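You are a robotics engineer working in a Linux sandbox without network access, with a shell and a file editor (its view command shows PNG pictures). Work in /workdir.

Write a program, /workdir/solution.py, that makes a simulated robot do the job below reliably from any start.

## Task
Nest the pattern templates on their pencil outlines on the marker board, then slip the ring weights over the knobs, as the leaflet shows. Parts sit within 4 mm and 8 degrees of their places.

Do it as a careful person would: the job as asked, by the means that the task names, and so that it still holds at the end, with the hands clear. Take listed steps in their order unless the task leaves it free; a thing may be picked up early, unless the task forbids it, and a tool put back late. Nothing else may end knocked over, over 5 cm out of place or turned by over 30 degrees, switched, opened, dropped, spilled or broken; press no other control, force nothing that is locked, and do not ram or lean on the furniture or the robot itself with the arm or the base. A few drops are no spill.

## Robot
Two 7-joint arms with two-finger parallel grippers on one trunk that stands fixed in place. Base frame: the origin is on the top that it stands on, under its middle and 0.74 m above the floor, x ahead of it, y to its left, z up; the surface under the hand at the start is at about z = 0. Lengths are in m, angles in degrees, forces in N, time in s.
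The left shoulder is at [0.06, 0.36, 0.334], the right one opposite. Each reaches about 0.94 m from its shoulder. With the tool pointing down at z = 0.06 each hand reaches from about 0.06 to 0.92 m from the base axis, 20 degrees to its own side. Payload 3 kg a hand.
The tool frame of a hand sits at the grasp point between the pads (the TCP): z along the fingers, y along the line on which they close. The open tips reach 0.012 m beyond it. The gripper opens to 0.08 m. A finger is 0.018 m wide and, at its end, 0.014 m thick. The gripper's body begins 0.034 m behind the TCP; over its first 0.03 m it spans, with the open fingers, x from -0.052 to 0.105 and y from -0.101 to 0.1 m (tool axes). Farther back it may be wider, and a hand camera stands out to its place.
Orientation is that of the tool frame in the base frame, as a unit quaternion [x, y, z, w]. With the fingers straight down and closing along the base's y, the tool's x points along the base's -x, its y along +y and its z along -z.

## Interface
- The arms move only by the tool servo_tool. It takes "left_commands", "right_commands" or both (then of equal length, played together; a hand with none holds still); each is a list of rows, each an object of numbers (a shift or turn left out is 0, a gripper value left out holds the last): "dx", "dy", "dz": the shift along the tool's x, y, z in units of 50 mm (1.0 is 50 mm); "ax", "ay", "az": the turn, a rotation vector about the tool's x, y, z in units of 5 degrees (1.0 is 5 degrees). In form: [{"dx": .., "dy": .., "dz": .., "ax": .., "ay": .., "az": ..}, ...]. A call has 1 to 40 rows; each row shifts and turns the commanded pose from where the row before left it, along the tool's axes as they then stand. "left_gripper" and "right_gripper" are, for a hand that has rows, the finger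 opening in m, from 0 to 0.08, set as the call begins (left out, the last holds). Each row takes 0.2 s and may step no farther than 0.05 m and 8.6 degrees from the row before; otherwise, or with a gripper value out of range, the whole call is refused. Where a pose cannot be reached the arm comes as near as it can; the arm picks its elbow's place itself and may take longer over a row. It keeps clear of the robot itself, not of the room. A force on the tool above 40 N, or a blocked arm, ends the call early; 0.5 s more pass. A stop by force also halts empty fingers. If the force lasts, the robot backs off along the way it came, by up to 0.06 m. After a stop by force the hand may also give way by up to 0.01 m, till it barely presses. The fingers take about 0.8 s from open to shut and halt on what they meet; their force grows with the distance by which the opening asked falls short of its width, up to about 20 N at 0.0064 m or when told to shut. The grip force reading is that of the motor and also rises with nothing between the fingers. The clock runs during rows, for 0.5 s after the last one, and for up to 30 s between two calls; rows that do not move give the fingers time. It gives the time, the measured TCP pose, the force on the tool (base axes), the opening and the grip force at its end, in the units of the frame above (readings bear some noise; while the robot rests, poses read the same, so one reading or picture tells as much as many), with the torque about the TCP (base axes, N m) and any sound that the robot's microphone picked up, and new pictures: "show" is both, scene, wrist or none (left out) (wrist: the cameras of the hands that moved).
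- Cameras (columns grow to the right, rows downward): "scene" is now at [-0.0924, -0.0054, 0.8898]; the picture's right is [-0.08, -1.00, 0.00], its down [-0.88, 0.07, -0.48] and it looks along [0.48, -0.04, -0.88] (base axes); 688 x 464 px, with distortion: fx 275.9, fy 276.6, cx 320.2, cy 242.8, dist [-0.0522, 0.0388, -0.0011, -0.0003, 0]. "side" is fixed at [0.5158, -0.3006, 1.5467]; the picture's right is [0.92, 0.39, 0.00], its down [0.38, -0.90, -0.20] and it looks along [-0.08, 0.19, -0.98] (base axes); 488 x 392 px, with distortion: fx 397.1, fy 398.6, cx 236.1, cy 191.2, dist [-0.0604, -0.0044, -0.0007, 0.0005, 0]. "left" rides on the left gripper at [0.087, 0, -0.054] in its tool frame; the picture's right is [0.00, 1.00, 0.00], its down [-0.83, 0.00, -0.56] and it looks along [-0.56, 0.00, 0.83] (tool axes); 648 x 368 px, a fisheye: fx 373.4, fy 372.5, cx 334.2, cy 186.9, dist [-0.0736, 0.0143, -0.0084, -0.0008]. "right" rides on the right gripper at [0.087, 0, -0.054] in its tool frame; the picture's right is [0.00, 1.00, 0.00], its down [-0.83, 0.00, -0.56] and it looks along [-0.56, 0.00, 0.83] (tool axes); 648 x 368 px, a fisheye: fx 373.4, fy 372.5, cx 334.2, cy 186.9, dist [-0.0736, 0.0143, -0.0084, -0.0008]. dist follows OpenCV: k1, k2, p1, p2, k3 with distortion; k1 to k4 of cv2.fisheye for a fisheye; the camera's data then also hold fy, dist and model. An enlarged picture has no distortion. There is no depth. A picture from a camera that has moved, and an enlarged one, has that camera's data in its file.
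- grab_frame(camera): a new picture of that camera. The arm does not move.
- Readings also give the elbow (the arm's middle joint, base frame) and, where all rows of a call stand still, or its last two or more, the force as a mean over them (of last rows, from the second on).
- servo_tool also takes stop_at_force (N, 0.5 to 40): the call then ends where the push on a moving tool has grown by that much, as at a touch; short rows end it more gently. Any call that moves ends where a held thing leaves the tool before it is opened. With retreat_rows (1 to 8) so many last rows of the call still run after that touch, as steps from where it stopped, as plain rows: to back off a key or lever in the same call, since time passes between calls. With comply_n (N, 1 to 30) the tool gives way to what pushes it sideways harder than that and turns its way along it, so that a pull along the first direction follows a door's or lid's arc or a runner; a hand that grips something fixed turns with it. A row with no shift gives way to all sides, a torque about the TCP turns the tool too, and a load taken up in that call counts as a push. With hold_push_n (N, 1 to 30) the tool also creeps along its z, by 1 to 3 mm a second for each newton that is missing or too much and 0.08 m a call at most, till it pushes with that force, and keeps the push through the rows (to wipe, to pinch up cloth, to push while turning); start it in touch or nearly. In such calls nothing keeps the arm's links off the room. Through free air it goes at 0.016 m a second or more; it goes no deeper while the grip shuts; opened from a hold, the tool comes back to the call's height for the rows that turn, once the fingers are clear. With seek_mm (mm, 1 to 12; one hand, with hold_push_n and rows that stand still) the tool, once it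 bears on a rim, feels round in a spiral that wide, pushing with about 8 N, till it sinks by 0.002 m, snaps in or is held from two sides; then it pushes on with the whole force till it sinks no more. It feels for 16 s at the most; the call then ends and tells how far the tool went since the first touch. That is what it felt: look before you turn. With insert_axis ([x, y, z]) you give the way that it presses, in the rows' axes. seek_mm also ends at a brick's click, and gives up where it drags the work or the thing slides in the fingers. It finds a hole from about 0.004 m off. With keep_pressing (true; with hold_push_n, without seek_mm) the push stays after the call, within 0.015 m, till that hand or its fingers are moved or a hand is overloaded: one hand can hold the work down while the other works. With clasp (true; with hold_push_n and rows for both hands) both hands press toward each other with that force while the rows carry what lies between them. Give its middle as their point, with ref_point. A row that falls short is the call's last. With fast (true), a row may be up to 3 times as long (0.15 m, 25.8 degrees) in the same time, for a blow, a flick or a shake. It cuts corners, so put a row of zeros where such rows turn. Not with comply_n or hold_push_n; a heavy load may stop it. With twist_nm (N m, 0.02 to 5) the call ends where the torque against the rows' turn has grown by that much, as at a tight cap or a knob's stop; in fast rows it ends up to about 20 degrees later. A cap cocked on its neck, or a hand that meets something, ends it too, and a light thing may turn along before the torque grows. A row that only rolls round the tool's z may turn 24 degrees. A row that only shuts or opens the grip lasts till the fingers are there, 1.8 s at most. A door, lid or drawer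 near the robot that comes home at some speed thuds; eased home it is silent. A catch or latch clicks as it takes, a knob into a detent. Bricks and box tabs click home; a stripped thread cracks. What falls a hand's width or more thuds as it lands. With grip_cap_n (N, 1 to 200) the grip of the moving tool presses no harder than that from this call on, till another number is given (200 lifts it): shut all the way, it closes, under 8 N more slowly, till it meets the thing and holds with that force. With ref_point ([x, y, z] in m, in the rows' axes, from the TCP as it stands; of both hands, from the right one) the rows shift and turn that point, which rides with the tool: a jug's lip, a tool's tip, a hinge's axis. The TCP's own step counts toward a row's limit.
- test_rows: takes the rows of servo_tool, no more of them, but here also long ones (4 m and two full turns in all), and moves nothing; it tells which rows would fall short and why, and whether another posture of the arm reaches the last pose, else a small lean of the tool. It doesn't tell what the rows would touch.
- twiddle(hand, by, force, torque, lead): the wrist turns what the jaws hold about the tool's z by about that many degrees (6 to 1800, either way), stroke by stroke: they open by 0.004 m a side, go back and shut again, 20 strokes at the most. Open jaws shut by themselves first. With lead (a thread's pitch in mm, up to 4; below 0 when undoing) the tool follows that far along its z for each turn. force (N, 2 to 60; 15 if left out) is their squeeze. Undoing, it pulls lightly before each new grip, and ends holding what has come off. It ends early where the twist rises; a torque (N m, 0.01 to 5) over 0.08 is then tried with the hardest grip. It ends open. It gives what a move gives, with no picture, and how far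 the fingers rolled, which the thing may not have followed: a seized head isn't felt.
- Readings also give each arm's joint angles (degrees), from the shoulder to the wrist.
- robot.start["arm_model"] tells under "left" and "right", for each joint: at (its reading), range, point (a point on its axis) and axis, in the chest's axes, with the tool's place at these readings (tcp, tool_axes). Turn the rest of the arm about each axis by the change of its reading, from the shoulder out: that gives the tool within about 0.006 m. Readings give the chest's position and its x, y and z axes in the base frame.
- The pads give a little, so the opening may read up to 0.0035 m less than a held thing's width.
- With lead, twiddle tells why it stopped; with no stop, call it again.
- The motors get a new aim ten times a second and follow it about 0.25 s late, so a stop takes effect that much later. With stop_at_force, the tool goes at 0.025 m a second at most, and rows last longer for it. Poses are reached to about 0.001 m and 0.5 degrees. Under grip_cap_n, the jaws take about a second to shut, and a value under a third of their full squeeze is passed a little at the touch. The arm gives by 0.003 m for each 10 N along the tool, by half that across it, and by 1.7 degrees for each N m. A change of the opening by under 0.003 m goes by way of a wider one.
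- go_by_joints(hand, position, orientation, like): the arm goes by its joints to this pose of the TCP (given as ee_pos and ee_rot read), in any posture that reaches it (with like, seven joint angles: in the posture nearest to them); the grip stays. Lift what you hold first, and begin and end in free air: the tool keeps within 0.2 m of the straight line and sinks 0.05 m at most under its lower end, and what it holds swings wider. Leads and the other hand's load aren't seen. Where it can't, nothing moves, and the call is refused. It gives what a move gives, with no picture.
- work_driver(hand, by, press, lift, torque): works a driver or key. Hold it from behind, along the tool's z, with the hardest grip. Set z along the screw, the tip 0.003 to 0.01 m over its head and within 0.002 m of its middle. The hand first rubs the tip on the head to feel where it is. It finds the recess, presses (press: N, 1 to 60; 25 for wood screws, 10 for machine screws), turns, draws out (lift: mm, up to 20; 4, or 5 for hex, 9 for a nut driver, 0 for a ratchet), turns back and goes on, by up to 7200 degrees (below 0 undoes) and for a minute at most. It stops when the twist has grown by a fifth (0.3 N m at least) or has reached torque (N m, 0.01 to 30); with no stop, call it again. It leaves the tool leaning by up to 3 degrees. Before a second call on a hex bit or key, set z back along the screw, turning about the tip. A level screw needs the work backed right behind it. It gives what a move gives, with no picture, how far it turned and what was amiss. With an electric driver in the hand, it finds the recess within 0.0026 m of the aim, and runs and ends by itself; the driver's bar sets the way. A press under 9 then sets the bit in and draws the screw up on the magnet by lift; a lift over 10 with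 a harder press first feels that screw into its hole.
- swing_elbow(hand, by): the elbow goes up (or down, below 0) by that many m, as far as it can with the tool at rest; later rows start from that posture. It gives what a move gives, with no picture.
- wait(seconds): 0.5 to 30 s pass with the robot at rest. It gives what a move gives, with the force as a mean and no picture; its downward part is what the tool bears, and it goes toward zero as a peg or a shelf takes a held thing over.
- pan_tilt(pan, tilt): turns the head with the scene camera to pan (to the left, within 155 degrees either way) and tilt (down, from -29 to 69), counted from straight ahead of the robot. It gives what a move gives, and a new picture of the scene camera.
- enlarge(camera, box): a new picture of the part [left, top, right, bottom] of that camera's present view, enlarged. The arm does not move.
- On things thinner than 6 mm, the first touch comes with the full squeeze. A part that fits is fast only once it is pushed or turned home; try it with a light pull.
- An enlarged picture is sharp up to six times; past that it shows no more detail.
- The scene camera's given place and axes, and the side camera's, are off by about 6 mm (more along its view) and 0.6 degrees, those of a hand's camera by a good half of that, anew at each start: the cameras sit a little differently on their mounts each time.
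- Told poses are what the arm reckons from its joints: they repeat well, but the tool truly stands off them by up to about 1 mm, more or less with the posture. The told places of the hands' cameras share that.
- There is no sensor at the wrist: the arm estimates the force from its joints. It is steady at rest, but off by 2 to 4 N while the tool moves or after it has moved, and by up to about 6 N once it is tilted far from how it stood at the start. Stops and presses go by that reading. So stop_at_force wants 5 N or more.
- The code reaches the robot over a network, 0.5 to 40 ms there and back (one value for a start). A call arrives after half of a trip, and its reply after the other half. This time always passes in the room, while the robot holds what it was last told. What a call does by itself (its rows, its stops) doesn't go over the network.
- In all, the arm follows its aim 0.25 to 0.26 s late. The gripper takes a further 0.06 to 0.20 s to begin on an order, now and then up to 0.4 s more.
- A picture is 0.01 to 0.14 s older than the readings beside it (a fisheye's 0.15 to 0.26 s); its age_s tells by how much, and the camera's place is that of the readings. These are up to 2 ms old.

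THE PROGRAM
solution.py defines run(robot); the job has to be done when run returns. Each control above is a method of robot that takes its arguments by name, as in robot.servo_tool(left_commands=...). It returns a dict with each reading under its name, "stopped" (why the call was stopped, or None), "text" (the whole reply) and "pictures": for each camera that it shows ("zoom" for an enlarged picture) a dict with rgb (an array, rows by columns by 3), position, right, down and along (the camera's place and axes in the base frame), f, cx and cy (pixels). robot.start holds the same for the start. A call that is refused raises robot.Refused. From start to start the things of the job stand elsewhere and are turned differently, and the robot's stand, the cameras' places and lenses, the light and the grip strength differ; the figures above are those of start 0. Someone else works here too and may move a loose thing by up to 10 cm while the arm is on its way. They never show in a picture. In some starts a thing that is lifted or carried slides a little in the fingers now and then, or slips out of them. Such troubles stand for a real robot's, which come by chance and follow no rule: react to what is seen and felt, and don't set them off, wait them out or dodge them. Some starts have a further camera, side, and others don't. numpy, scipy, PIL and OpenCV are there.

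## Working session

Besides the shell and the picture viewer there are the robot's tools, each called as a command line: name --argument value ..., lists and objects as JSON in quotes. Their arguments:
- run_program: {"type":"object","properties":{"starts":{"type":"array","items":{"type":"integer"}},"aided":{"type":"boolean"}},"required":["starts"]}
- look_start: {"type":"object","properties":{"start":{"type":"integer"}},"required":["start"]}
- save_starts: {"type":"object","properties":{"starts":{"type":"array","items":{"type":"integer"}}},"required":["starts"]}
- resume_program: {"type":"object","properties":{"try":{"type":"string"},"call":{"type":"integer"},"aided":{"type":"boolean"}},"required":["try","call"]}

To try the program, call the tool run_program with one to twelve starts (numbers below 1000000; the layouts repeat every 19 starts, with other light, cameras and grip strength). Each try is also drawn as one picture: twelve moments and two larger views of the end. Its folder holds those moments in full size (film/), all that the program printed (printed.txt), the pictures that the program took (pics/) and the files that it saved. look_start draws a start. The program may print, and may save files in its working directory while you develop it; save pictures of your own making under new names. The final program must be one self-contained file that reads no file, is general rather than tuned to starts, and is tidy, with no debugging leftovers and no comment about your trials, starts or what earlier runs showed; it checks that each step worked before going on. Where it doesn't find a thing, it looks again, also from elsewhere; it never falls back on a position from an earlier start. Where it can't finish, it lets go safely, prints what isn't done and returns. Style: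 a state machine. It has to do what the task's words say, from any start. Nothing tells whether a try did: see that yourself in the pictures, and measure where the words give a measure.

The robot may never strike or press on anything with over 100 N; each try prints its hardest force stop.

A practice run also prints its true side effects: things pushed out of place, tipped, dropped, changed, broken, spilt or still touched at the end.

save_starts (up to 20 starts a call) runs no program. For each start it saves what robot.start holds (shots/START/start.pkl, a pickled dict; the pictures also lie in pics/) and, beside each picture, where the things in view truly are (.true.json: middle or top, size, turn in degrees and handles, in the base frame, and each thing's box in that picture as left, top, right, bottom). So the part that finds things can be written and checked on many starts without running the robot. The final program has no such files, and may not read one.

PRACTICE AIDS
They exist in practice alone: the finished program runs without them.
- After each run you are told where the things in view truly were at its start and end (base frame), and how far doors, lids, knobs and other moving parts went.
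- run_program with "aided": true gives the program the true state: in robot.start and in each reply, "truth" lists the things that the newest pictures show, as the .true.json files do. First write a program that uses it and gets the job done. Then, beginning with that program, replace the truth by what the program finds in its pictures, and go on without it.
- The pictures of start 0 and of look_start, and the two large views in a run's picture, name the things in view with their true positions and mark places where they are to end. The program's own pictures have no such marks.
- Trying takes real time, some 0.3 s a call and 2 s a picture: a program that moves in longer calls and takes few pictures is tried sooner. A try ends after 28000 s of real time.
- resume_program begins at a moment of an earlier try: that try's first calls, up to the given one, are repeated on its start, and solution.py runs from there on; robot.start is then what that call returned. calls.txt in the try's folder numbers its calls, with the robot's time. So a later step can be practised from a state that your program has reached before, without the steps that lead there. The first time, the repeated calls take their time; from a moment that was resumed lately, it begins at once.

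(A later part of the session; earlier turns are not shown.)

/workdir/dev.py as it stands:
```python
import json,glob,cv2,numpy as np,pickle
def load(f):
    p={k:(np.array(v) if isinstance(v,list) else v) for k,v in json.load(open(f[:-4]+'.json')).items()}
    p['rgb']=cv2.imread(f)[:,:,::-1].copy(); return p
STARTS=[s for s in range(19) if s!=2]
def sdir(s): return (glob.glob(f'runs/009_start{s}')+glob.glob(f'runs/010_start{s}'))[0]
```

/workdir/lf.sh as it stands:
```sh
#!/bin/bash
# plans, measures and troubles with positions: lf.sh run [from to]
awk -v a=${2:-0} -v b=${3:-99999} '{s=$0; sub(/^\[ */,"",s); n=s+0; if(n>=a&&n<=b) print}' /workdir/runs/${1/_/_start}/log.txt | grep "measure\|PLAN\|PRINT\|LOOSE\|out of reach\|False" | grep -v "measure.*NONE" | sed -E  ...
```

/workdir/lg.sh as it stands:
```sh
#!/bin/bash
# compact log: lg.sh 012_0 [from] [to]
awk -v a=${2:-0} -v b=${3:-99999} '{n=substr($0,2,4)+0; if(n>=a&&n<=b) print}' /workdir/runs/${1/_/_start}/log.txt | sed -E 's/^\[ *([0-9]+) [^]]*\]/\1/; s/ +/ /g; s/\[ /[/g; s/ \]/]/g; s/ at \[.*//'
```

View /tmp/a.png

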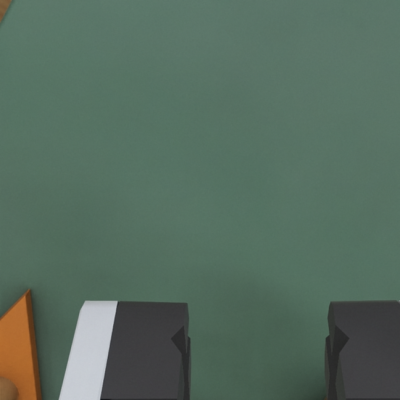

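run_program --starts '[20017,30001,30002,30003,30004,30005,30006,30007,30008,30009,30010,30011]'

```text
start 20017: the program ran to its end; ended at 719 s after 480 calls; force stops 0; side effects: none; picture: runs/030_start20017/film.png
truly, at the start (base frame, m): marker board middle [0.342, -0.09, 0.007], turned -90.0 degrees; pocket flap template middle [0.266, 0.319, 0.021], turned -89.0 degrees; pocket flap template middle [0.268, 0.165, 0.021], turned 91.0 degrees; diamond gusset template middle [0.387, -0.352, 0.021], turned 78.0 degrees; vent gusset template middle [0.283, -0.287, 0.021], turned -60.0 degrees; vent gusset template middle [0.208, -0.637, 0.015], turned 121.0 degrees; pocket flap template middle [0.352, 0.321, 0.021], turned 91.0 degrees; pocket flap template middle [0.355, 0.167, 0.021], turned -89.0 degrees; cuff template middle [0.174, -0.47, 0.015], turned 109.0 degrees; zip guard template middle [0.316, -0.512, 0.021], turned -142.0 degrees; placket template middle [0.457, -0.368, 0.021], turned -90.0 degrees; sleeve tab template middle [0.457, -0.522, 0.021], turned -90.0 degrees; ring weight middle [0.568, 0.237, 0.007], turned -76.0 degrees; ring weight middle [0.541, 0.374, 0.007], turned -57.0 degrees; ring weight middle [0.456, 0.151, 0.013], turned -145.0 degrees; ring weight middle [0.601, 0.14, 0.007], turned -19.0 degrees
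truly, at the end (base frame, m): marker board middle [0.342, -0.09, 0.007], turned -90.0 degrees; pocket flap template middle [0.32, -0.158, 0.024], turned -90.0 degrees; pocket flap template middle [0.26, -0.021, 0.024], turned 90.0 degrees; diamond gusset template middle [0.29, -0.09, 0.024], turned 90.0 degrees; vent gusset template middle [0.29, 0.031, 0.024], turned 91.0 degrees; vent gusset template middle [0.289, -0.212, 0.024], turned -91.0 degrees; pocket flap template middle [0.321, -0.022, 0.024], turned -91.0 degrees; pocket flap template middle [0.259, -0.159, 0.024], turned 90.0 degrees; cuff template middle [0.382, -0.045, 0.024], turned -90.0 degrees; zip guard template middle [0.381, -0.181, 0.024], turned -89.0 degrees; placket template middle [0.434, -0.039, 0.024], turned -90.0 degrees; sleeve tab template middle [0.434, -0.167, 0.024], turned -90.0 degrees; ring weight middle [0.26, -0.021, 0.02], turned -121.0 degrees; ring weight middle [0.321, -0.022, 0.02], turned -66.0 degrees; ring weight middle [0.259, -0.158, 0.02], turned 165.0 degrees; ring weight middle [0.382, -0.045, 0.02], turned -128.0 degrees
GRASP: the pocket flap is not in the fingers
All parts are in place.

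start 30001: the program ran to its end; ended at 951 s after 606 calls; force stops 0; side effects: none; picture: runs/030_start30001/film.png
truly, at the start (base frame, m): marker board middle [0.334, 0.011, 0.007], turned 165.0 degrees; pocket flap template middle [0.634, 0.416, 0.015], turned 94.0 degrees; pocket flap template middle [0.275, 0.268, 0.021], turned 90.0 degrees; diamond gusset template middle [0.271, -0.285, 0.021], turned -4.0 degrees; vent gusset template middle [0.177, -0.43, 0.015], turned 125.0 degrees; vent gusset template middle [0.277, -0.423, 0.021], turned 57.0 degrees; pocket flap template middle [0.362, 0.422, 0.021], turned 90.0 degrees; pocket flap template middle [0.362, 0.268, 0.021], turned -90.0 degrees; cuff template middle [0.368, -0.272, 0.021], turned -90.0 degrees; zip guard template middle [0.587, -0.449, 0.015], turned 87.0 degrees; placket template middle [0.457, -0.268, 0.021], turned -90.0 degrees; sleeve tab template middle [0.4, -0.544, 0.015], turned -161.0 degrees; ring weight middle [0.453, 0.459, 0.013], turned -90.0 degrees; ring weight middle [0.267, 0.449, 0.013], turned -86.0 degrees; ring weight middle [0.464, 0.56, 0.007], turned -76.0 degrees; ring weight middle [0.452, 0.371, 0.013], turned 1.0 degrees
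truly, at the end (base frame, m): marker board middle [0.334, 0.011, 0.007], turned 165.0 degrees; pocket flap template middle [0.421, 0.073, 0.024], turned -15.0 degrees; pocket flap template middle [0.273, 0.049, 0.024], turned 166.0 degrees; diamond gusset template middle [0.347, 0.061, 0.024], turned 166.0 degrees; vent gusset template middle [0.229, 0.092, 0.024], turned 165.0 degrees; vent gusset template middle [0.467, 0.03, 0.024], turned -14.0 degrees; pocket flap template middle [0.406, 0.015, 0.024], turned 165.0 degrees; pocket flap template middle [0.288, 0.108, 0.024], turned -15.0 degrees; cuff template middle [0.368, -0.04, 0.024], turned 165.0 degrees; zip guard template middle [0.236, -0.005, 0.024], turned 166.0 degrees; placket template middle [0.36, -0.092, 0.024], turned 166.0 degrees; sleeve tab template middle [0.236, -0.058, 0.024], turned 165.0 degrees; ring weight middle [0.288, 0.109, 0.02], turned -114.0 degrees; ring weight middle [0.273, 0.049, 0.02], turned -179.0 degrees; ring weight middle [0.406, 0.015, 0.02], turned -150.0 degrees; ring weight middle [0.422, 0.073, 0.02], turned -64.0 degrees
SET_DOWN: the vent gusset has shifted in the fingers
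CARRY: the right arm did not finish its move (stopped (right hand): the held thing left the tool; the commanded pose is now the measured one)
CARRY: the right arm did not finish its move (stopped (right hand): the held thing left the tool; the commanded pose is now the measured one)
GRASP: the left arm did not finish its move (stopped in row 7 (left hand): the held thing left the tool; the commanded pose is now the measured one)
All parts are in place.

start 30002: the program ran to its end; ended at 734 s after 490 calls; force stops 0; side effects: none; picture: runs/030_start30002/film.png
truly, at the start (base frame, m): marker board middle [0.355, -0.09, 0.007], turned -90.0 degrees; pocket flap template middle [0.275, 0.322, 0.021], turned -90.0 degrees; pocket flap template middle [0.194, 0.155, 0.015], turned 89.0 degrees; diamond gusset template middle [0.167, -0.208, 0.015], turned 10.0 degrees; vent gusset template middle [0.135, -0.605, 0.015], turned -70.0 degrees; vent gusset template middle [0.555, -0.496, 0.015], turned 27.0 degrees; pocket flap template middle [0.393, 0.357, 0.021], turned -175.0 degrees; pocket flap template middle [0.362, 0.168, 0.021], turned -90.0 degrees; cuff template middle [0.368, -0.372, 0.021], turned -90.0 degrees; zip guard template middle [0.358, -0.522, 0.021], turned -169.0 degrees; placket template middle [0.457, -0.368, 0.021], turned -90.0 degrees; sleeve tab template middle [0.457, -0.522, 0.021], turned -90.0 degrees; ring weight middle [0.435, 0.207, 0.013], turned -159.0 degrees; ring weight middle [0.521, 0.212, 0.007], turned 158.0 degrees; ring weight middle [0.641, 0.276, 0.007], turned -58.0 degrees; ring weight middle [0.287, 0.211, 0.013], turned -117.0 degrees
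truly, at the end (base frame, m): marker board middle [0.355, -0.09, 0.007], turned -90.0 degrees; pocket flap template middle [0.334, -0.158, 0.024], turned -90.0 degrees; pocket flap template middle [0.334, -0.022, 0.024], turned -90.0 degrees; diamond gusset template middle [0.303, -0.09, 0.024], turned 0.0 degrees; vent gusset template middle [0.302, -0.212, 0.024], turned -90.0 degrees; vent gusset template middle [0.304, 0.032, 0.024], turned 91.0 degrees; pocket flap template middle [0.272, -0.022, 0.024], turned 90.0 degrees; pocket flap template middle [0.273, -0.159, 0.024], turned 89.0 degrees; cuff template middle [0.396, -0.045, 0.024], turned -90.0 degrees; zip guard template middle [0.395, -0.18, 0.024], turned -90.0 degrees; placket template middle [0.448, -0.039, 0.024], turned -90.0 degrees; sleeve tab template middle [0.448, -0.167, 0.024], turned -90.0 degrees; ring weight middle [0.272, -0.022, 0.02], turned -179.0 degrees; ring weight middle [0.335, -0.022, 0.02], turned 128.0 degrees; ring weight middle [0.273, -0.159, 0.02], turned -128.0 degrees; ring weight middle [0.334, -0.158, 0.02], turned 52.0 degrees
CARRY: the left arm did not finish its move (stopped (left hand): the held thing left the tool; the commanded pose is now the measured one)
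SET_DOWN: the diamond gusset has shifted in the fingers
All parts are in place.

start 30003: the program ran to its end; ended at 806 s after 522 calls; force stops 0; side effects: none; picture: runs/030_start30003/film.png
truly, at the start (base frame, m): marker board middle [0.305, 0.06, 0.007], turned -90.0 degrees; pocket flap template middle [0.225, 0.472, 0.021], turned -90.0 degrees; pocket flap template middle [0.225, 0.318, 0.021], turned 90.0 degrees; diamond gusset template middle [0.116, -0.097, 0.015], turned -32.0 degrees; vent gusset template middle [0.513, -0.365, 0.015], turned 174.0 degrees; vent gusset template middle [0.212, -0.203, 0.021], turned 9.0 degrees; pocket flap template middle [0.312, 0.472, 0.021], turned 90.0 degrees; pocket flap template middle [0.335, 0.315, 0.021], turned 90.0 degrees; cuff template middle [0.318, -0.222, 0.021], turned -90.0 degrees; zip guard template middle [0.512, -0.207, 0.015], turned 178.0 degrees; placket template middle [0.407, -0.218, 0.021], turned -90.0 degrees; sleeve tab template middle [0.407, -0.372, 0.021], turned -90.0 degrees; ring weight middle [0.472, 0.425, 0.007], turned -115.0 degrees; ring weight middle [0.515, 0.348, 0.007], turned -33.0 degrees; ring weight middle [0.592, 0.457, 0.007], turned -166.0 degrees; ring weight middle [0.404, 0.352, 0.013], turned -92.0 degrees
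truly, at the end (base frame, m): marker board middle [0.305, 0.06, 0.007], turned -90.0 degrees; pocket flap template middle [0.284, 0.128, 0.024], turned -90.0 degrees; pocket flap template middle [0.284, -0.009, 0.024], turned -90.0 degrees; diamond gusset template middle [0.253, 0.06, 0.024], turned -90.0 degrees; vent gusset template middle [0.253, 0.182, 0.024], turned 90.0 degrees; vent gusset template middle [0.254, -0.062, 0.024], turned -89.0 degrees; pocket flap template middle [0.223, -0.009, 0.024], turned 90.0 degrees; pocket flap template middle [0.223, 0.129, 0.024], turned 90.0 degrees; cuff template middle [0.345, 0.106, 0.024], turned -90.0 degrees; zip guard template middle [0.346, -0.031, 0.024], turned -90.0 degrees; placket template middle [0.397, 0.112, 0.024], turned -90.0 degrees; sleeve tab template middle [0.398, -0.016, 0.024], turned -90.0 degrees; ring weight middle [0.284, 0.128, 0.02], turned -135.0 degrees; ring weight middle [0.223, -0.009, 0.02], turned -143.0 degrees; ring weight middle [0.285, -0.008, 0.02], turned 164.0 degrees; ring weight middle [0.223, 0.129, 0.02], turned -142.0 degrees
SET_DOWN: the left arm did not finish its move (stopped in row 9 (left hand): the held thing left the tool; the commanded pose is now the measured one)
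All parts are in place.

start 30004: the program ran to its end; ended at 775 s after 499 calls; force stops 0; side effects: none; picture: runs/030_start30004/film.png
truly, at the start (base frame, m): marker board middle [0.343, -0.092, 0.007], turned -91.0 degrees; pocket flap template middle [0.275, 0.322, 0.021], turned -90.0 degrees; pocket flap template middle [0.275, 0.168, 0.021], turned 90.0 degrees; diamond gusset template middle [0.263, -0.395, 0.021], turned 50.0 degrees; vent gusset template middle [0.424, -0.561, 0.021], turned -67.0 degrees; vent gusset template middle [0.323, -0.519, 0.021], turned -155.0 degrees; pocket flap template middle [0.362, 0.322, 0.021], turned 90.0 degrees; pocket flap template middle [0.362, 0.168, 0.021], turned -90.0 degrees; cuff template middle [0.368, -0.372, 0.021], turned -90.0 degrees; zip guard template middle [0.314, -0.646, 0.015], turned -169.0 degrees; placket template middle [0.457, -0.368, 0.021], turned -90.0 degrees; sleeve tab template middle [0.654, -0.442, 0.015], turned 122.0 degrees; ring weight middle [0.414, 0.471, 0.007], turned 131.0 degrees; ring weight middle [0.111, 0.216, 0.007], turned -18.0 degrees; ring weight middle [0.438, 0.15, 0.013], turned 124.0 degrees; ring weight middle [0.557, 0.177, 0.007], turned -152.0 degrees
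truly, at the end (base frame, m): marker board middle [0.343, -0.092, 0.007], turned -91.0 degrees; pocket flap template middle [0.321, -0.159, 0.024], turned -91.0 degrees; pocket flap template middle [0.261, -0.022, 0.024], turned 90.0 degrees; diamond gusset template middle [0.291, -0.091, 0.024], turned 90.0 degrees; vent gusset template middle [0.292, 0.031, 0.024], turned 89.0 degrees; vent gusset template middle [0.29, -0.213, 0.024], turned -90.0 degrees; pocket flap template middle [0.323, -0.023, 0.024], turned -91.0 degrees; pocket flap template middle [0.26, -0.159, 0.024], turned 90.0 degrees; cuff template middle [0.383, -0.046, 0.024], turned -91.0 degrees; zip guard template middle [0.382, -0.182, 0.024], turned -91.0 degrees; placket template middle [0.435, -0.042, 0.024], turned -91.0 degrees; sleeve tab template middle [0.434, -0.17, 0.024], turned -90.0 degrees; ring weight middle [0.323, -0.024, 0.02], turned 21.0 degrees; ring weight middle [0.383, -0.046, 0.02], turned 1.0 degrees; ring weight middle [0.26, -0.022, 0.02], turned 104.0 degrees; ring weight middle [0.259, -0.158, 0.02], turned -162.0 degrees
GRASP: the pocket flap is not in the fingers
SET_DOWN: the sleeve tab has shifted in the fingers
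All parts are in place.

start 30005: the program ran to its end; ended at 790 s after 512 calls; force stops 0; side effects: none; picture: runs/030_start30005/film.png
truly, at the start (base frame, m): marker board middle [0.331, -0.077, 0.007], turned 3.0 degrees; pocket flap template middle [0.593, 0.251, 0.015], turned -95.0 degrees; pocket flap template middle [0.275, 0.168, 0.021], turned 90.0 degrees; diamond gusset template middle [0.266, -0.554, 0.021], turned -12.0 degrees; vent gusset template middle [0.1, -0.47, 0.015], turned 30.0 degrees; vent gusset template middle [0.568, -0.438, 0.015], turned 88.0 degrees; pocket flap template middle [0.164, 0.227, 0.015], turned -97.0 degrees; pocket flap template middle [0.362, 0.168, 0.021], turned -90.0 degrees; cuff template middle [0.368, -0.372, 0.021], turned -90.0 degrees; zip guard template middle [0.368, -0.533, 0.021], turned -90.0 degrees; placket template middle [0.457, -0.368, 0.021], turned -90.0 degrees; sleeve tab template middle [0.457, -0.522, 0.021], turned -90.0 degrees; ring weight middle [0.453, 0.114, 0.013], turned -33.0 degrees; ring weight middle [0.585, 0.433, 0.007], turned 171.0 degrees; ring weight middle [0.298, 0.281, 0.013], turned 75.0 degrees; ring weight middle [0.445, 0.276, 0.013], turned 27.0 degrees
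truly, at the end (base frame, m): marker board middle [0.331, -0.077, 0.007], turned 3.0 degrees; pocket flap template middle [0.266, -0.162, 0.024], turned -177.0 degrees; pocket flap template middle [0.264, -0.101, 0.024], turned 3.0 degrees; diamond gusset template middle [0.334, -0.129, 0.024], turned 92.0 degrees; vent gusset template middle [0.455, -0.122, 0.024], turned 3.0 degrees; vent gusset template middle [0.211, -0.135, 0.024], turned -177.0 degrees; pocket flap template middle [0.4, -0.095, 0.024], turned 3.0 degrees; pocket flap template middle [0.403, -0.156, 0.024], turned -178.0 degrees; cuff template middle [0.283, -0.039, 0.024], turned 3.0 degrees; zip guard template middle [0.419, -0.033, 0.024], turned 3.0 degrees; placket template middle [0.275, 0.012, 0.024], turned 3.0 degrees; sleeve tab template middle [0.403, 0.019, 0.024], turned 3.0 degrees; ring weight middle [0.283, -0.039, 0.02], turned -80.0 degrees; ring weight middle [0.264, -0.1, 0.02], turned 124.0 degrees; ring weight middle [0.401, -0.095, 0.02], turned -83.0 degrees; ring weight middle [0.266, -0.161, 0.02], turned 0.0 degrees
APPROACH: the pocket flap is not where it was
RELEASE: the cuff does not sit in its place
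All parts are in place.

start 30006: the program ran to its end; ended at 835 s after 530 calls; force stops 0; side effects: none; picture: runs/030_start30006/film.png
truly, at the start (base frame, m): marker board middle [0.331, 0.159, 0.007], turned -92.0 degrees; pocket flap template middle [0.225, 0.572, 0.021], turned -90.0 degrees; pocket flap template middle [0.225, 0.418, 0.021], turned 90.0 degrees; diamond gusset template middle [0.108, -0.099, 0.015], turned 7.0 degrees; vent gusset template middle [0.572, -0.203, 0.015], turned -163.0 degrees; vent gusset template middle [0.221, -0.301, 0.021], turned -127.0 degrees; pocket flap template middle [0.312, 0.572, 0.021], turned 90.0 degrees; pocket flap template middle [0.349, 0.412, 0.021], turned -92.0 degrees; cuff template middle [0.318, -0.122, 0.021], turned -90.0 degrees; zip guard template middle [0.106, -0.229, 0.015], turned 95.0 degrees; placket template middle [0.407, -0.118, 0.021], turned -90.0 degrees; sleeve tab template middle [0.407, -0.272, 0.021], turned -90.0 degrees; ring weight middle [0.396, 0.719, 0.007], turned 160.0 degrees; ring weight middle [0.119, 0.585, 0.007], turned -13.0 degrees; ring weight middle [0.564, 0.602, 0.007], turned -167.0 degrees; ring weight middle [0.415, 0.399, 0.013], turned 89.0 degrees
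truly, at the end (base frame, m): marker board middle [0.331, 0.159, 0.007], turned -92.0 degrees; pocket flap template middle [0.313, 0.228, 0.024], turned -92.0 degrees; pocket flap template middle [0.306, 0.091, 0.024], turned -92.0 degrees; diamond gusset template middle [0.279, 0.161, 0.024], turned -2.0 degrees; vent gusset template middle [0.284, 0.283, 0.024], turned 88.0 degrees; vent gusset template middle [0.274, 0.039, 0.024], turned -92.0 degrees; pocket flap template middle [0.251, 0.231, 0.024], turned 88.0 degrees; pocket flap template middle [0.246, 0.094, 0.024], turned 88.0 degrees; cuff template middle [0.373, 0.203, 0.024], turned -93.0 degrees; zip guard template middle [0.367, 0.067, 0.024], turned -92.0 degrees; placket template middle [0.426, 0.206, 0.024], turned -92.0 degrees; sleeve tab template middle [0.42, 0.078, 0.024], turned -92.0 degrees; ring weight middle [0.306, 0.09, 0.02], turned -143.0 degrees; ring weight middle [0.251, 0.232, 0.02], turned -98.0 degrees; ring weight middle [0.246, 0.094, 0.02], turned 90.0 degrees; ring weight middle [0.312, 0.229, 0.02], turned 56.0 degrees
APPROACH: the diamond gusset is not where it was
All parts are in place.

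start 30007: the program ran to its end; ended at 721 s after 473 calls; force stops 0; side effects: none; picture: runs/030_start30007/film.png
truly, at the start (base frame, m): marker board middle [0.345, 0.106, 0.007], turned -93.0 degrees; pocket flap template middle [0.275, 0.522, 0.021], turned -90.0 degrees; pocket flap template middle [0.275, 0.368, 0.021], turned 90.0 degrees; diamond gusset template middle [0.333, -0.101, 0.021], turned 8.0 degrees; vent gusset template middle [0.34, -0.312, 0.021], turned 44.0 degrees; vent gusset template middle [0.119, -0.115, 0.015], turned -75.0 degrees; pocket flap template middle [0.362, 0.522, 0.021], turned 90.0 degrees; pocket flap template middle [0.362, 0.368, 0.021], turned -90.0 degrees; cuff template middle [0.638, -0.231, 0.015], turned -102.0 degrees; zip guard template middle [0.075, -0.234, 0.015], turned 34.0 degrees; placket template middle [0.258, -0.165, 0.021], turned 91.0 degrees; sleeve tab template middle [0.457, -0.322, 0.021], turned -90.0 degrees; ring weight middle [0.428, 0.652, 0.007], turned -123.0 degrees; ring weight middle [0.447, 0.442, 0.013], turned 156.0 degrees; ring weight middle [0.549, 0.543, 0.007], turned 145.0 degrees; ring weight middle [0.59, 0.443, 0.007], turned -89.0 degrees
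truly, at the end (base frame, m): marker board middle [0.345, 0.106, 0.007], turned -93.0 degrees; pocket flap template middle [0.327, 0.176, 0.024], turned -92.0 degrees; pocket flap template middle [0.32, 0.038, 0.024], turned -93.0 degrees; diamond gusset template middle [0.293, 0.108, 0.024], turned -2.0 degrees; vent gusset template middle [0.299, 0.231, 0.024], turned 87.0 degrees; vent gusset template middle [0.288, -0.013, 0.024], turned -92.0 degrees; pocket flap template middle [0.266, 0.178, 0.024], turned 87.0 degrees; pocket flap template middle [0.259, 0.041, 0.024], turned 88.0 degrees; cuff template middle [0.387, 0.151, 0.024], turned -92.0 degrees; zip guard template middle [0.38, 0.014, 0.024], turned -92.0 degrees; placket template middle [0.44, 0.154, 0.024], turned -93.0 degrees; sleeve tab template middle [0.433, 0.025, 0.024], turned -93.0 degrees; ring weight middle [0.387, 0.151, 0.02], turned -106.0 degrees; ring weight middle [0.259, 0.041, 0.02], turned 93.0 degrees; ring weight middle [0.326, 0.176, 0.02], turned 93.0 degrees; ring weight middle [0.32, 0.038, 0.02], turned -161.0 degrees
APPROACH: the diamond gusset is not where it was
All parts are in place.

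start 30008: the program ran to its end; ended at 712 s after 470 calls; force stops 0; side effects: none; picture: runs/030_start30008/film.png
truly, at the start (base frame, m): marker board middle [0.337, 0.166, 0.007], turned -92.0 degrees; pocket flap template middle [0.225, 0.572, 0.021], turned -90.0 degrees; pocket flap template middle [0.087, 0.54, 0.015], turned -87.0 degrees; diamond gusset template middle [0.11, -0.066, 0.015], turned 143.0 degrees; vent gusset template middle [0.199, -0.181, 0.021], turned -50.0 degrees; vent gusset template middle [0.525, -0.376, 0.015], turned 111.0 degrees; pocket flap template middle [0.312, 0.572, 0.021], turned 90.0 degrees; pocket flap template middle [0.388, 0.449, 0.021], turned 89.0 degrees; cuff template middle [0.318, -0.122, 0.021], turned -90.0 degrees; zip guard template middle [0.314, -0.297, 0.021], turned 176.0 degrees; placket template middle [0.407, -0.118, 0.021], turned -90.0 degrees; sleeve tab template middle [0.407, -0.272, 0.021], turned -90.0 degrees; ring weight middle [0.574, 0.576, 0.007], turned -25.0 degrees; ring weight middle [0.361, 0.721, 0.007], turned -140.0 degrees; ring weight middle [0.232, 0.4, 0.013], turned 130.0 degrees; ring weight middle [0.508, 0.464, 0.007], turned 169.0 degrees
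truly, at the end (base frame, m): marker board middle [0.337, 0.166, 0.007], turned -92.0 degrees; pocket flap template middle [0.318, 0.235, 0.024], turned -92.0 degrees; pocket flap template middle [0.313, 0.099, 0.024], turned -92.0 degrees; diamond gusset template middle [0.285, 0.168, 0.024], turned 88.0 degrees; vent gusset template middle [0.282, 0.046, 0.024], turned -92.0 degrees; vent gusset template middle [0.289, 0.29, 0.024], turned 89.0 degrees; pocket flap template middle [0.252, 0.1, 0.024], turned 88.0 degrees; pocket flap template middle [0.256, 0.238, 0.024], turned 88.0 degrees; cuff template middle [0.379, 0.211, 0.024], turned -92.0 degrees; zip guard template middle [0.374, 0.073, 0.024], turned -92.0 degrees; placket template middle [0.43, 0.214, 0.024], turned -92.0 degrees; sleeve tab template middle [0.426, 0.086, 0.024], turned -92.0 degrees; ring weight middle [0.252, 0.1, 0.02], turned 163.0 degrees; ring weight middle [0.314, 0.098, 0.02], turned -63.0 degrees; ring weight middle [0.318, 0.235, 0.02], turned 118.0 degrees; ring weight middle [0.256, 0.238, 0.02], turned 72.0 degrees
GRASP: the pocket flap is not in the fingers
All parts are in place.

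start 30009: the program ran to its end; ended at 649 s after 437 calls; force stops 0; side effects: none; picture: runs/030_start30009/film.png
truly, at the start (base frame, m): marker board middle [0.361, -0.087, 0.007], turned -89.0 degrees; pocket flap template middle [0.275, 0.322, 0.021], turned -90.0 degrees; pocket flap template middle [0.336, 0.146, 0.021], turned 34.0 degrees; diamond gusset template middle [0.175, -0.197, 0.015], turned 177.0 degrees; vent gusset template middle [0.372, -0.651, 0.015], turned -11.0 degrees; vent gusset template middle [0.211, -0.591, 0.015], turned -134.0 degrees; pocket flap template middle [0.362, 0.322, 0.021], turned 90.0 degrees; pocket flap template middle [0.179, 0.002, 0.015], turned 89.0 degrees; cuff template middle [0.368, -0.372, 0.021], turned -90.0 degrees; zip guard template middle [0.558, -0.413, 0.015], turned 85.0 degrees; placket template middle [0.457, -0.368, 0.021], turned -90.0 degrees; sleeve tab template middle [0.571, -0.559, 0.015], turned 79.0 degrees; ring weight middle [0.165, 0.219, 0.007], turned -34.0 degrees; ring weight middle [0.605, 0.413, 0.007], turned -13.0 degrees; ring weight middle [0.513, 0.442, 0.007], turned 92.0 degrees; ring weight middle [0.462, 0.182, 0.013], turned 60.0 degrees
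truly, at the end (base frame, m): marker board middle [0.361, -0.087, 0.007], turned -89.0 degrees; pocket flap template middle [0.342, -0.156, 0.024], turned -88.0 degrees; pocket flap template middle [0.277, -0.02, 0.024], turned 91.0 degrees; diamond gusset template middle [0.31, -0.089, 0.024], turned 92.0 degrees; vent gusset template middle [0.307, 0.035, 0.024], turned 91.0 degrees; vent gusset template middle [0.313, -0.21, 0.024], turned -91.0 degrees; pocket flap template middle [0.338, -0.019, 0.024], turned -89.0 degrees; pocket flap template middle [0.281, -0.157, 0.024], turned 91.0 degrees; cuff template middle [0.4, -0.04, 0.024], turned -88.0 degrees; zip guard template middle [0.404, -0.176, 0.024], turned -90.0 degrees; placket template middle [0.453, -0.034, 0.024], turned -89.0 degrees; sleeve tab template middle [0.456, -0.162, 0.024], turned -88.0 degrees; ring weight middle [0.399, -0.04, 0.02], turned -3.0 degrees; ring weight middle [0.28, -0.157, 0.02], turned -91.0 degrees; ring weight middle [0.342, -0.156, 0.02], turned 14.0 degrees; ring weight middle [0.277, -0.02, 0.02], turned 12.0 degrees
All parts are in place.

start 30010: the program ran to its end; ended at 981 s after 610 calls; force stops 0; side effects: none; picture: runs/030_start30010/film.png
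truly, at the start (base frame, m): marker board middle [0.296, 0.154, 0.007], turned -90.0 degrees; pocket flap template middle [0.043, 0.52, 0.015], turned 56.0 degrees; pocket flap template middle [0.225, 0.418, 0.021], turned 90.0 degrees; diamond gusset template middle [0.271, -0.294, 0.021], turned 173.0 degrees; vent gusset template middle [0.245, -0.06, 0.021], turned -119.0 degrees; vent gusset template middle [0.391, -0.246, 0.021], turned -74.0 degrees; pocket flap template middle [0.574, 0.555, 0.015], turned -48.0 degrees; pocket flap template middle [0.312, 0.418, 0.021], turned -90.0 degrees; cuff template middle [0.318, -0.122, 0.021], turned -90.0 degrees; zip guard template middle [0.548, -0.205, 0.015], turned 92.0 degrees; placket template middle [0.407, -0.118, 0.021], turned -90.0 degrees; sleeve tab template middle [0.407, -0.365, 0.015], turned 179.0 degrees; ring weight middle [0.423, 0.467, 0.013], turned -157.0 degrees; ring weight middle [0.254, 0.533, 0.013], turned 52.0 degrees; ring weight middle [0.35, 0.706, 0.007], turned -102.0 degrees; ring weight middle [0.403, 0.381, 0.013], turned -90.0 degrees
truly, at the end (base frame, m): marker board middle [0.296, 0.154, 0.007], turned -90.0 degrees; pocket flap template middle [0.276, 0.085, 0.024], turned -90.0 degrees; pocket flap template middle [0.213, 0.221, 0.024], turned 90.0 degrees; diamond gusset template middle [0.243, 0.153, 0.024], turned -180.0 degrees; vent gusset template middle [0.243, 0.275, 0.024], turned 91.0 degrees; vent gusset template middle [0.244, 0.031, 0.024], turned -90.0 degrees; pocket flap template middle [0.214, 0.085, 0.024], turned 91.0 degrees; pocket flap template middle [0.274, 0.221, 0.024], turned -90.0 degrees; cuff template middle [0.335, 0.2, 0.024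], turned -90.0 degrees; zip guard template middle [0.336, 0.063, 0.024], turned -90.0 degrees; placket template middle [0.388, 0.206, 0.024], turned -90.0 degrees; sleeve tab template middle [0.388, 0.077, 0.024], turned -90.0 degrees; ring weight middle [0.213, 0.084, 0.02], turned 164.0 degrees; ring weight middle [0.213, 0.22, 0.02], turned -27.0 degrees; ring weight middle [0.335, 0.2, 0.02], turned -147.0 degrees; ring weight middle [0.273, 0.221, 0.02], turned 40.0 degrees
APPROACH: the sleeve tab is not where it was
CHOOSE: no grip for the sleeve tab is clear
APPROACH: the sleeve tab is not where it was
APPROACH: the ring weight is not where it was
All parts are in place.

start 30011: the program ran to its end; ended at 884 s after 556 calls; force stops 0; side effects: none; picture: runs/030_start30011/film.png
truly, at the start (base frame, m): marker board middle [0.342, -0.09, 0.007], turned -90.0 degrees; pocket flap template middle [0.266, 0.319, 0.021], turned -89.0 degrees; pocket flap template middle [0.268, 0.165, 0.021], turned 91.0 degrees; diamond gusset template middle [0.387, -0.352, 0.021], turned 78.0 degrees; vent gusset template middle [0.283, -0.287, 0.021], turned -60.0 degrees; vent gusset template middle [0.208, -0.637, 0.015], turned 121.0 degrees; pocket flap template middle [0.352, 0.321, 0.021], turned 91.0 degrees; pocket flap template middle [0.355, 0.167, 0.021], turned -89.0 degrees; cuff template middle [0.174, -0.47, 0.015], turned 109.0 degrees; zip guard template middle [0.316, -0.512, 0.021], turned -142.0 degrees; placket template middle [0.457, -0.368, 0.021], turned -90.0 degrees; sleeve tab template middle [0.457, -0.522, 0.021], turned -90.0 degrees; ring weight middle [0.568, 0.237, 0.007], turned -76.0 degrees; ring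 weight middle [0.541, 0.374, 0.007], turned -57.0 degrees; ring weight middle [0.456, 0.151, 0.013], turned -145.0 degrees; ring weight middle [0.601, 0.14, 0.007], turned -19.0 degrees
truly, at the end (base frame, m): marker board middle [0.342, -0.09, 0.007], turned -90.0 degrees; pocket flap template middle [0.321, -0.159, 0.024], turned -90.0 degrees; pocket flap template middle [0.26, -0.021, 0.024], turned 90.0 degrees; diamond gusset template middle [0.29, -0.089, 0.024], turned 90.0 degrees; vent gusset template middle [0.291, 0.032, 0.024], turned 90.0 degrees; vent gusset template middle [0.289, -0.212, 0.024], turned -91.0 degrees; pocket flap template middle [0.321, -0.022, 0.024], turned -90.0 degrees; pocket flap template middle [0.259, -0.158, 0.024], turned 90.0 degrees; cuff template middle [0.381, -0.044, 0.024], turned -90.0 degrees; zip guard template middle [0.382, -0.181, 0.024], turned -90.0 degrees; placket template middle [0.434, -0.04, 0.024], turned -90.0 degrees; sleeve tab template middle [0.433, -0.167, 0.024], turned -90.0 degrees; ring weight middle [0.26, -0.021, 0.02], turned -117.0 degrees; ring weight middle [0.321, -0.022, 0.02], turned -9.0 degrees; ring weight middle [0.259, -0.158, 0.02], turned 175.0 degrees; ring weight middle [0.381, -0.044, 0.02], turned -104.0 degrees
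GRASP: the vent gusset is not in the fingers
APPROACH: the placket is not where it was
CARRY: the left arm did not finish its move (stopped (left hand): the held thing left the tool; the commanded pose is now the measured one)
SET_DOWN: the ring weight has shifted in the fingers
All parts are in place.
```

```bash
cd /workdir && cp core.py keep/core_030.py; cat tres.py | head -30; ls runs/030_start30005 | head; ./lg.sh 030_30005 | grep -B22 -A3 "does not sit" | grep -v " go " | cut -c1-170; ./lf.sh 030_30010 | grep -n "sleeve\|PRINT\|PLAN" | awk '/PLAN sleeve/{f=1} f' | head -24 | cut -c1-150
```

```text
from vc import *
OFF={}
_s=Scan.sighting
for a in sys.argv[1:]:
    if '_' in a: R=Run(a); continue
    cs=sorted([c for c in R.cases if c['n']==int(a) and c['what']=='part'],key=lambda c:-c['args'][-1]); c=cs[0]
    v,p,sup=redo(R,c); s=LAST['s']; e=s.errors(v,p)
    s2=Sighting(s.points*(1.01,1.01,1),s.planes,0); sg=np.sign(s2.errors(v,p)-e)
    print(a,c['args'][0][0],round(sup,2),'px',round(v.pixel_size*1000,2),'f',round(v.focal),'mean',(-e*sg).mean().round(5)*1000,np.round(-e*sg*1e4).astype(int)[::2])
calls.txt
film
film.png
log.txt
pics
printed.txt
rec.pkl
solution.py
287 board v287 sup 0.97 d [0.03 -0.23 -0.19] [-0.13 0.16 -0.08]
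287 SEAT zip guard [1.0, 1.0] face 1.00 [-0.31 -0.31 -0.] [-0. -0. 0.1] misfit 0.50
287 CHOOSE
287 PLAN cuff right cost 1.17 lean 12 from [367.49 -371.26 6.] to [281.91 -38.57] slot [9. 2. -11. 164. -0. 26. -2.]
287 APPROACH
291 measure v291 cuff [1.0, 0.83] face 1.00 c 1.00 d [0.39 0.07 -0.] [-0. 0. -0.02]
291 GRASP
294 CARRY
296 SET_DOWN
298 load v298 sup 0.99 d [-0.01 0.15 0.02] [-0.03 0. 0.17]
298 board v298 sup 0.97 d [0.21 -0.79 -0.05] [-0.24 0.1 0.06]
298 LOAD vs goal [-0.05 1.04 63.66] [0.3 -0.22 -0.05] misfit 1.39 w 13.4 F -0.1
302 load v302 sup 0.71 d [-0.05 0.72 0.08] [-0.02 0.04 -0.3]
302 board v302 sup 1.00 d [-0.09 0.07 0.01] [-0.15 0.02 -0.07]
302 LOAD vs goal [-0.06 -0.14 0.47] [-0.27 0.02 -0.3] misfit 0.62 w 13.4 F -0.1
304 SETTLE True 4 [0.65 0.18 0.09] [0.2 -0.08 -0.03] h 0.0
304 RELEASE
306 arrival [0.74 0.34 0.77] [-0. 0. -0.]
308 board v308 sup 0.92 d [-0.05 0. -0.01] [-0.36 0.02 0.04]
308 SEAT cuff [0.74, 0.67] face -1.00 False
308 PRINT RELEASE: the cuff does not sit in its place
308 RECOVER
310 SURVEY
36:292 PLAN sleeve tab right cost 2.5 lean 0 from [403.9 -365.5 -0.] to [386.0 74.7] slot [-1. 5. 0. 165. 0. 10. 90.]
37:299 PRINT APPROACH: the sleeve tab is not where it was
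38:319 measure v319 sleeve tab [0.79, 0.6] face 1.0 c 0.7 at [404.3 -365.8 0.] [-0. 0. 179.1]
40:327 measure SIL [319] sleeve tab [0.8] [397.5 -353.5 20.8] tilt 144 head 34
41:330 measure SIL [319, 330] sleeve tab [0.72, 0.7] [408.2 -371.0 12.2] tilt 136 head -78
42:333 measure SIL [319, 330, 333] sleeve tab [0.82, 0.61, 0.7] [399.6 -368.9 13.3] tilt 133 head -99
43:333 PRINT CHOOSE: no grip for the sleeve tab is clear
44:355 measure v355 sleeve tab [0.8, 0.7] face 1.0 c 0.8 at [404.0 -365.3 -0.] [-0. 0. 178.9]
46:361 measure SIL [355] sleeve tab [0.8] [397.8 -354.7 13.8] tilt 155 head 128
47:364 measure SIL [355, 364] sleeve tab [0.78, 0.6] [398.5 -354.2 13.4] tilt 162 head 142
48:367 measure SIL [355, 364, 367] sleeve tab [0.85, 0.52, 0.7] [395.2 -356.5 13.1] tilt 156 head 147
49:370 measure v370 sleeve tab [0.99, 0.7] face 1.0 c 0.9 at [405.7 -364.2 0.] [0. -0. 178.4]
50:376 PLAN sleeve tab right cost 2.8 lean 0 from [405.7 -364.2 0.] to [387.7 74.9] slot [-1. 5. -0. 165. -0. 10. 91.]
51:382 PRINT APPROACH: the sleeve tab is not where it was
52:402 measure v402 sleeve tab [0.81, 0.6] face 1.0 c 0.8 at [403.8 -365.9 -0.] [-0. 0. 178.9]
54:412 measure SIL [402] sleeve tab [0.8] [391.4 -353.7 18.9] tilt 154 head 128
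55:415 measure SIL [402, 415] sleeve tab [0.85, 0.3] [393.8 -358.1 13.5] tilt 161 head 147
56:418 measure v418 sleeve tab [0.99, 0.7] face 1.0 c 0.9 at [405.7 -364.2 0.] [-0. 0. 178.4]
57:422 PLAN sleeve tab right cost 2.8 lean 12 from [405.7 -364.2 0.] to [387.2 74.1] slot [-14. 5. 10. 161. -45. 18. -48.]
58:427 measure v427 sleeve tab [0.98, 0.7] face 0.9 c 0.9 at [405.7 -363.9 0.] [-0. -0. 178.4]
59:444 PLAN placket right cost 0.5 lean 12 from [407.5 -118.7 6.] to [387.3 205.7] slot [38. 15. -3. 143. -0. 34. -4.]
61:469 PLAN ring weight left cost 3.7 lean 40 from [252.7 532.7 6.] to [212.9 222.3] slot [-37. 10. -4. 153. -0. 56. -1.]
63:487 PLAN ring weight left cost 1.5 lean 22 from [422.0 466.4 6.] to [214.1 83.8] slot [-23. 14. 8. 145. -11. 43. -6.]
65:503 PLAN ring weight right cost 3.6 lean 32 from [401.8 380.5 6.] to [273.8 221.7] slot [60. 59. 5. 76. -38. 17. -134.]
```

```bash
cd /workdir && ./lg.sh 030_30010 | awk '{n=$1+0; if((n>=296&&n<=299)||(n>=380&&n<=382)) print}' | cut -c1-170; python3 vc.py 030_30010 299 319 370 030_30005 308
```

```text
297 SEEK v297 sup 0.62 d [-0.03 -2.36 -0.01] [0. -0. -2.08]
297 SEEK v297 sup 0.80 d [1.6 0.48 -4.8] [-5.46 2.99 0.54]
297 measure v297 sleeve tab [0.6, 0.4] face -1.00 NONE
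299 recognise v299 blue [403.95 -365.53] 0.91 ('sleeve tab', '[406.95 -362.53 3.] [0. 0. 180.]')
299 SEEK v299 sup 0.62 d [0.08 -2.14 0.01] [-0.01 0.01 -2.23]
299 SEEK v299 sup 0.78 d [1.42 2.61 -4.37] [-5.59 3.31 2.79]
299 measure v299 sleeve tab [0.53, 0.37] face -1.00 NONE
299 PRINT APPROACH: the sleeve tab is not where it was
299 RECOVER
380 go right [405.71 -364.27 71.8] [-1. 5. -0. 165. -0. 10. 91.] dq 0.3
382 SEEK v382 sup 0.62 d [-0. -2.38 0.01] [0.01 0. -2.19]
382 SEEK v382 sup 0.79 d [1.68 0.4 -4.58] [-5.71 3.14 0.59]
382 measure v382 sleeve tab [0.58, 0.39] face -1.00 NONE
382 PRINT APPROACH: the sleeve tab is not where it was
382 RECOVER
299 seek 0.78 80 94 [ 404.65 -366.9    -1.37   -5.6     3.32 -178.82]
319 seek 0.94 97 100 [ 403.86 -365.07    1.52   -3.87    4.39 -179.95]
370 part 0.99 100 100 [ 405.71 -364.27    0.      0.     -0.    178.4 ]
308 board 0.92 616 629 [329.79 -77.14  -0.01  -0.36   0.02   2.65]
308 part 0.74 81 81 [281.64 -39.58   8.55  -0.36   0.02   2.32]
```

View /tmp/a.png

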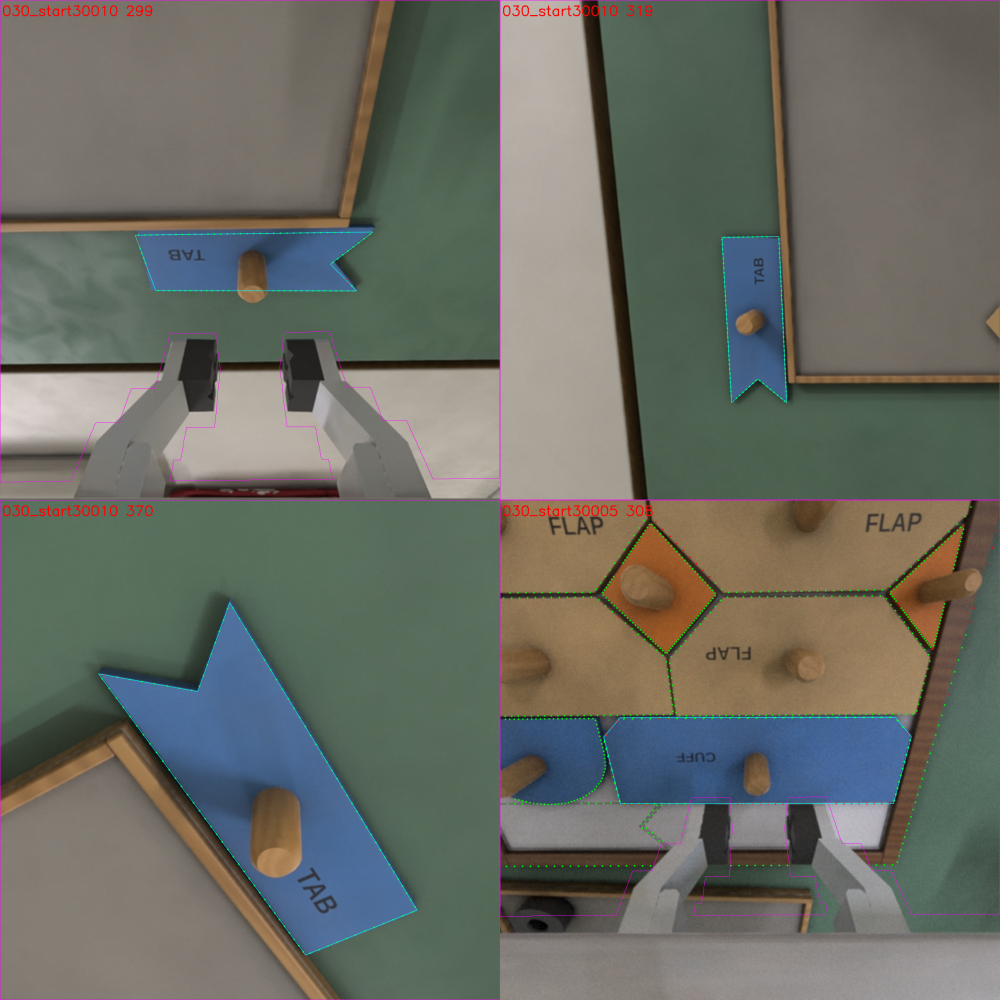

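```bash
cd /workdir && grep -n "class Room" src/c_motion.py && awk '/^class Room/{f=1} /^class Arm/{f=0} f' src/c_motion.py
```

```text
81:class Room:
class Room:
    """What the arms keep clear of. The table stands in a corner, with a side table to its right."""
    CELL, CORNER, SHAPE = 1.5 * MM, np.array([-0.25, -1.0]), (1334, 800)

    def __init__(self, table, half_size, leaflet, trays):
        self.table, self.half_size, self.leaflet, self.trays = table, half_size, leaflet, trays
        self.layers = {}

    def table_outline(self):
        return apply(self.table, at_height(rectangle(*self.half_size), 0))[:, :2]

    def leaflet_corners(self):
        ridge = [(LEAFLET_HEIGHT / np.tan(LEAFLET_SLOPE), y, LEAFLET_HEIGHT) for y in LEAFLET_FOOT[1:3, 1]]
        return apply(self.leaflet, np.vstack([at_height(LEAFLET_FOOT, 0), ridge]))

    def rims(self, board):
        """For the board and each tray: its outer and inner outline, and the heights of its rim and its floor."""
        frame = (apply(board, at_height(outline, 0))[:, :2] for outline in (BOARD_OUTSIDE, BOARD_INSIDE))
        return [(*frame, FRAME_Z, PAPER_Z)] + [
            (tray, tray + unit(tray.mean(0) - tray) * TRAY_RIM_WIDTH * np.sqrt(2), TRAY_RIM_Z, TRAY_FLOOR_Z)
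            for tray in self.trays]

    def surfaces(self, board, parts):
        """The outlines and heights of what a part may lie on, each before those that it covers."""
        surfaces = [(part.plate()[:, :2], part.plate()[:, 2].mean()) for part in parts if part.kind is not RING]
        for outer, inner, rim, floor in self.rims(board):
            surfaces += [(inner, floor), (outer, rim)]
        return surfaces

    def floor(self, board, point, parts=()):
        """The height of the surface under a point."""
        heights = (z for outline, z in self.surfaces(board, parts) if distance_outside(outline, [point])[0] < 2 * MM)
        return next(heights, 0.0)

    def lies_across_edge(self, board, part, others):
        edges = np.vstack([border_points(outline, 4 * MM)[0] for outline, _ in self.surfaces(board, others)])
        return distance_outside(part.plate()[:, :2], edges).min() < -2.5 * MM

    def furnish(self, board, parts):
        """Map, for each height, the distance to the things on the table that are so high."""
        shapes = []
        for outer, inner, rim, floor in self.rims(board):
            shapes += [([outer, inner], rim), ([outer], floor)]
        for part in parts:
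            plate, handle = part.plate(), part.handle()
            shapes += [([plate], plate[:, 2].max() if part.toppled else plate[:, 2].mean()),
                       ([hull(handle)], handle[:, 2].max())]
        masks = {}
        for outlines, height in shapes:
            mask = masks.setdefault(round(height, 3), np.ones(self.SHAPE, np.uint8))
            corners = [np.round((o[:, :2] - self.CORNER) / self.CELL * 16).astype(np.int32) for o in outlines]
            cv2.fillPoly(mask, corners, 0, shift=4)
        self.layers = {z: self.CELL * cv2.distanceTransform(mask, cv2.DIST_L2, 5) for z, mask in masks.items()}

    def fixtures_gap(self, points):
        """The distance from the walls, the side table's things, the leaflet and the camera post."""
        x, y, z = np.moveaxis(apply(np.linalg.inv(self.table), points), -1, 0)
        gaps = [self.half_size[0] - x, self.half_size[1] - y, outside_both(y + self.half_size[1] + 0.04, z - 0.15)]
        x, y, z = np.moveaxis(apply(np.linalg.inv(self.leaflet), points), -1, 0)
        face = np.maximum(z * np.cos(LEAFLET_SLOPE) - x * np.sin(LEAFLET_SLOPE), z - LEAFLET_HEIGHT)
        gaps.append(outside_both(face, np.abs(y) - LEAFLET_FOOT[0, 1]))
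        x, y, z = np.moveaxis(points, -1, 0)
        clamp = np.minimum(outside_both(np.abs(x) - 0.08, np.abs(y) - 0.026), np.hypot(x, y) - 0.048)
        gaps += [outside_both(clamp, z - 0.112), np.hypot(np.maximum(x, 0), y) - 0.025]
        return np.min(gaps, 0) - 4 * MM

    def gap(self, spheres, headroom):
        """How far each sphere stays from all things but those that it passes over by the headroom."""
        points, radii = spheres[..., :3], spheres[..., 3]
        gaps = self.fixtures_gap(points)
        low = points[..., 2] - radii < max(self.layers, default=0) + headroom
        z, lowest = points[low, 2], (points[..., 2] - radii)[low]
        column, row = np.clip(np.round((points[low, :2] - self.CORNER) / self.CELL).astype(int),
                              0, np.array(self.SHAPE[::-1]) - 1).T
        nearest = np.where(lowest < headroom, np.minimum(gaps[low], z), gaps[low])
        for height, distances in self.layers.items():
            distance = np.hypot(distances[row, column], np.maximum(z - height, 0))
            nearest = np.where(lowest < height + headroom, np.minimum(nearest, distance), nearest)
        gaps[low] = nearest
        return gaps - radii
```

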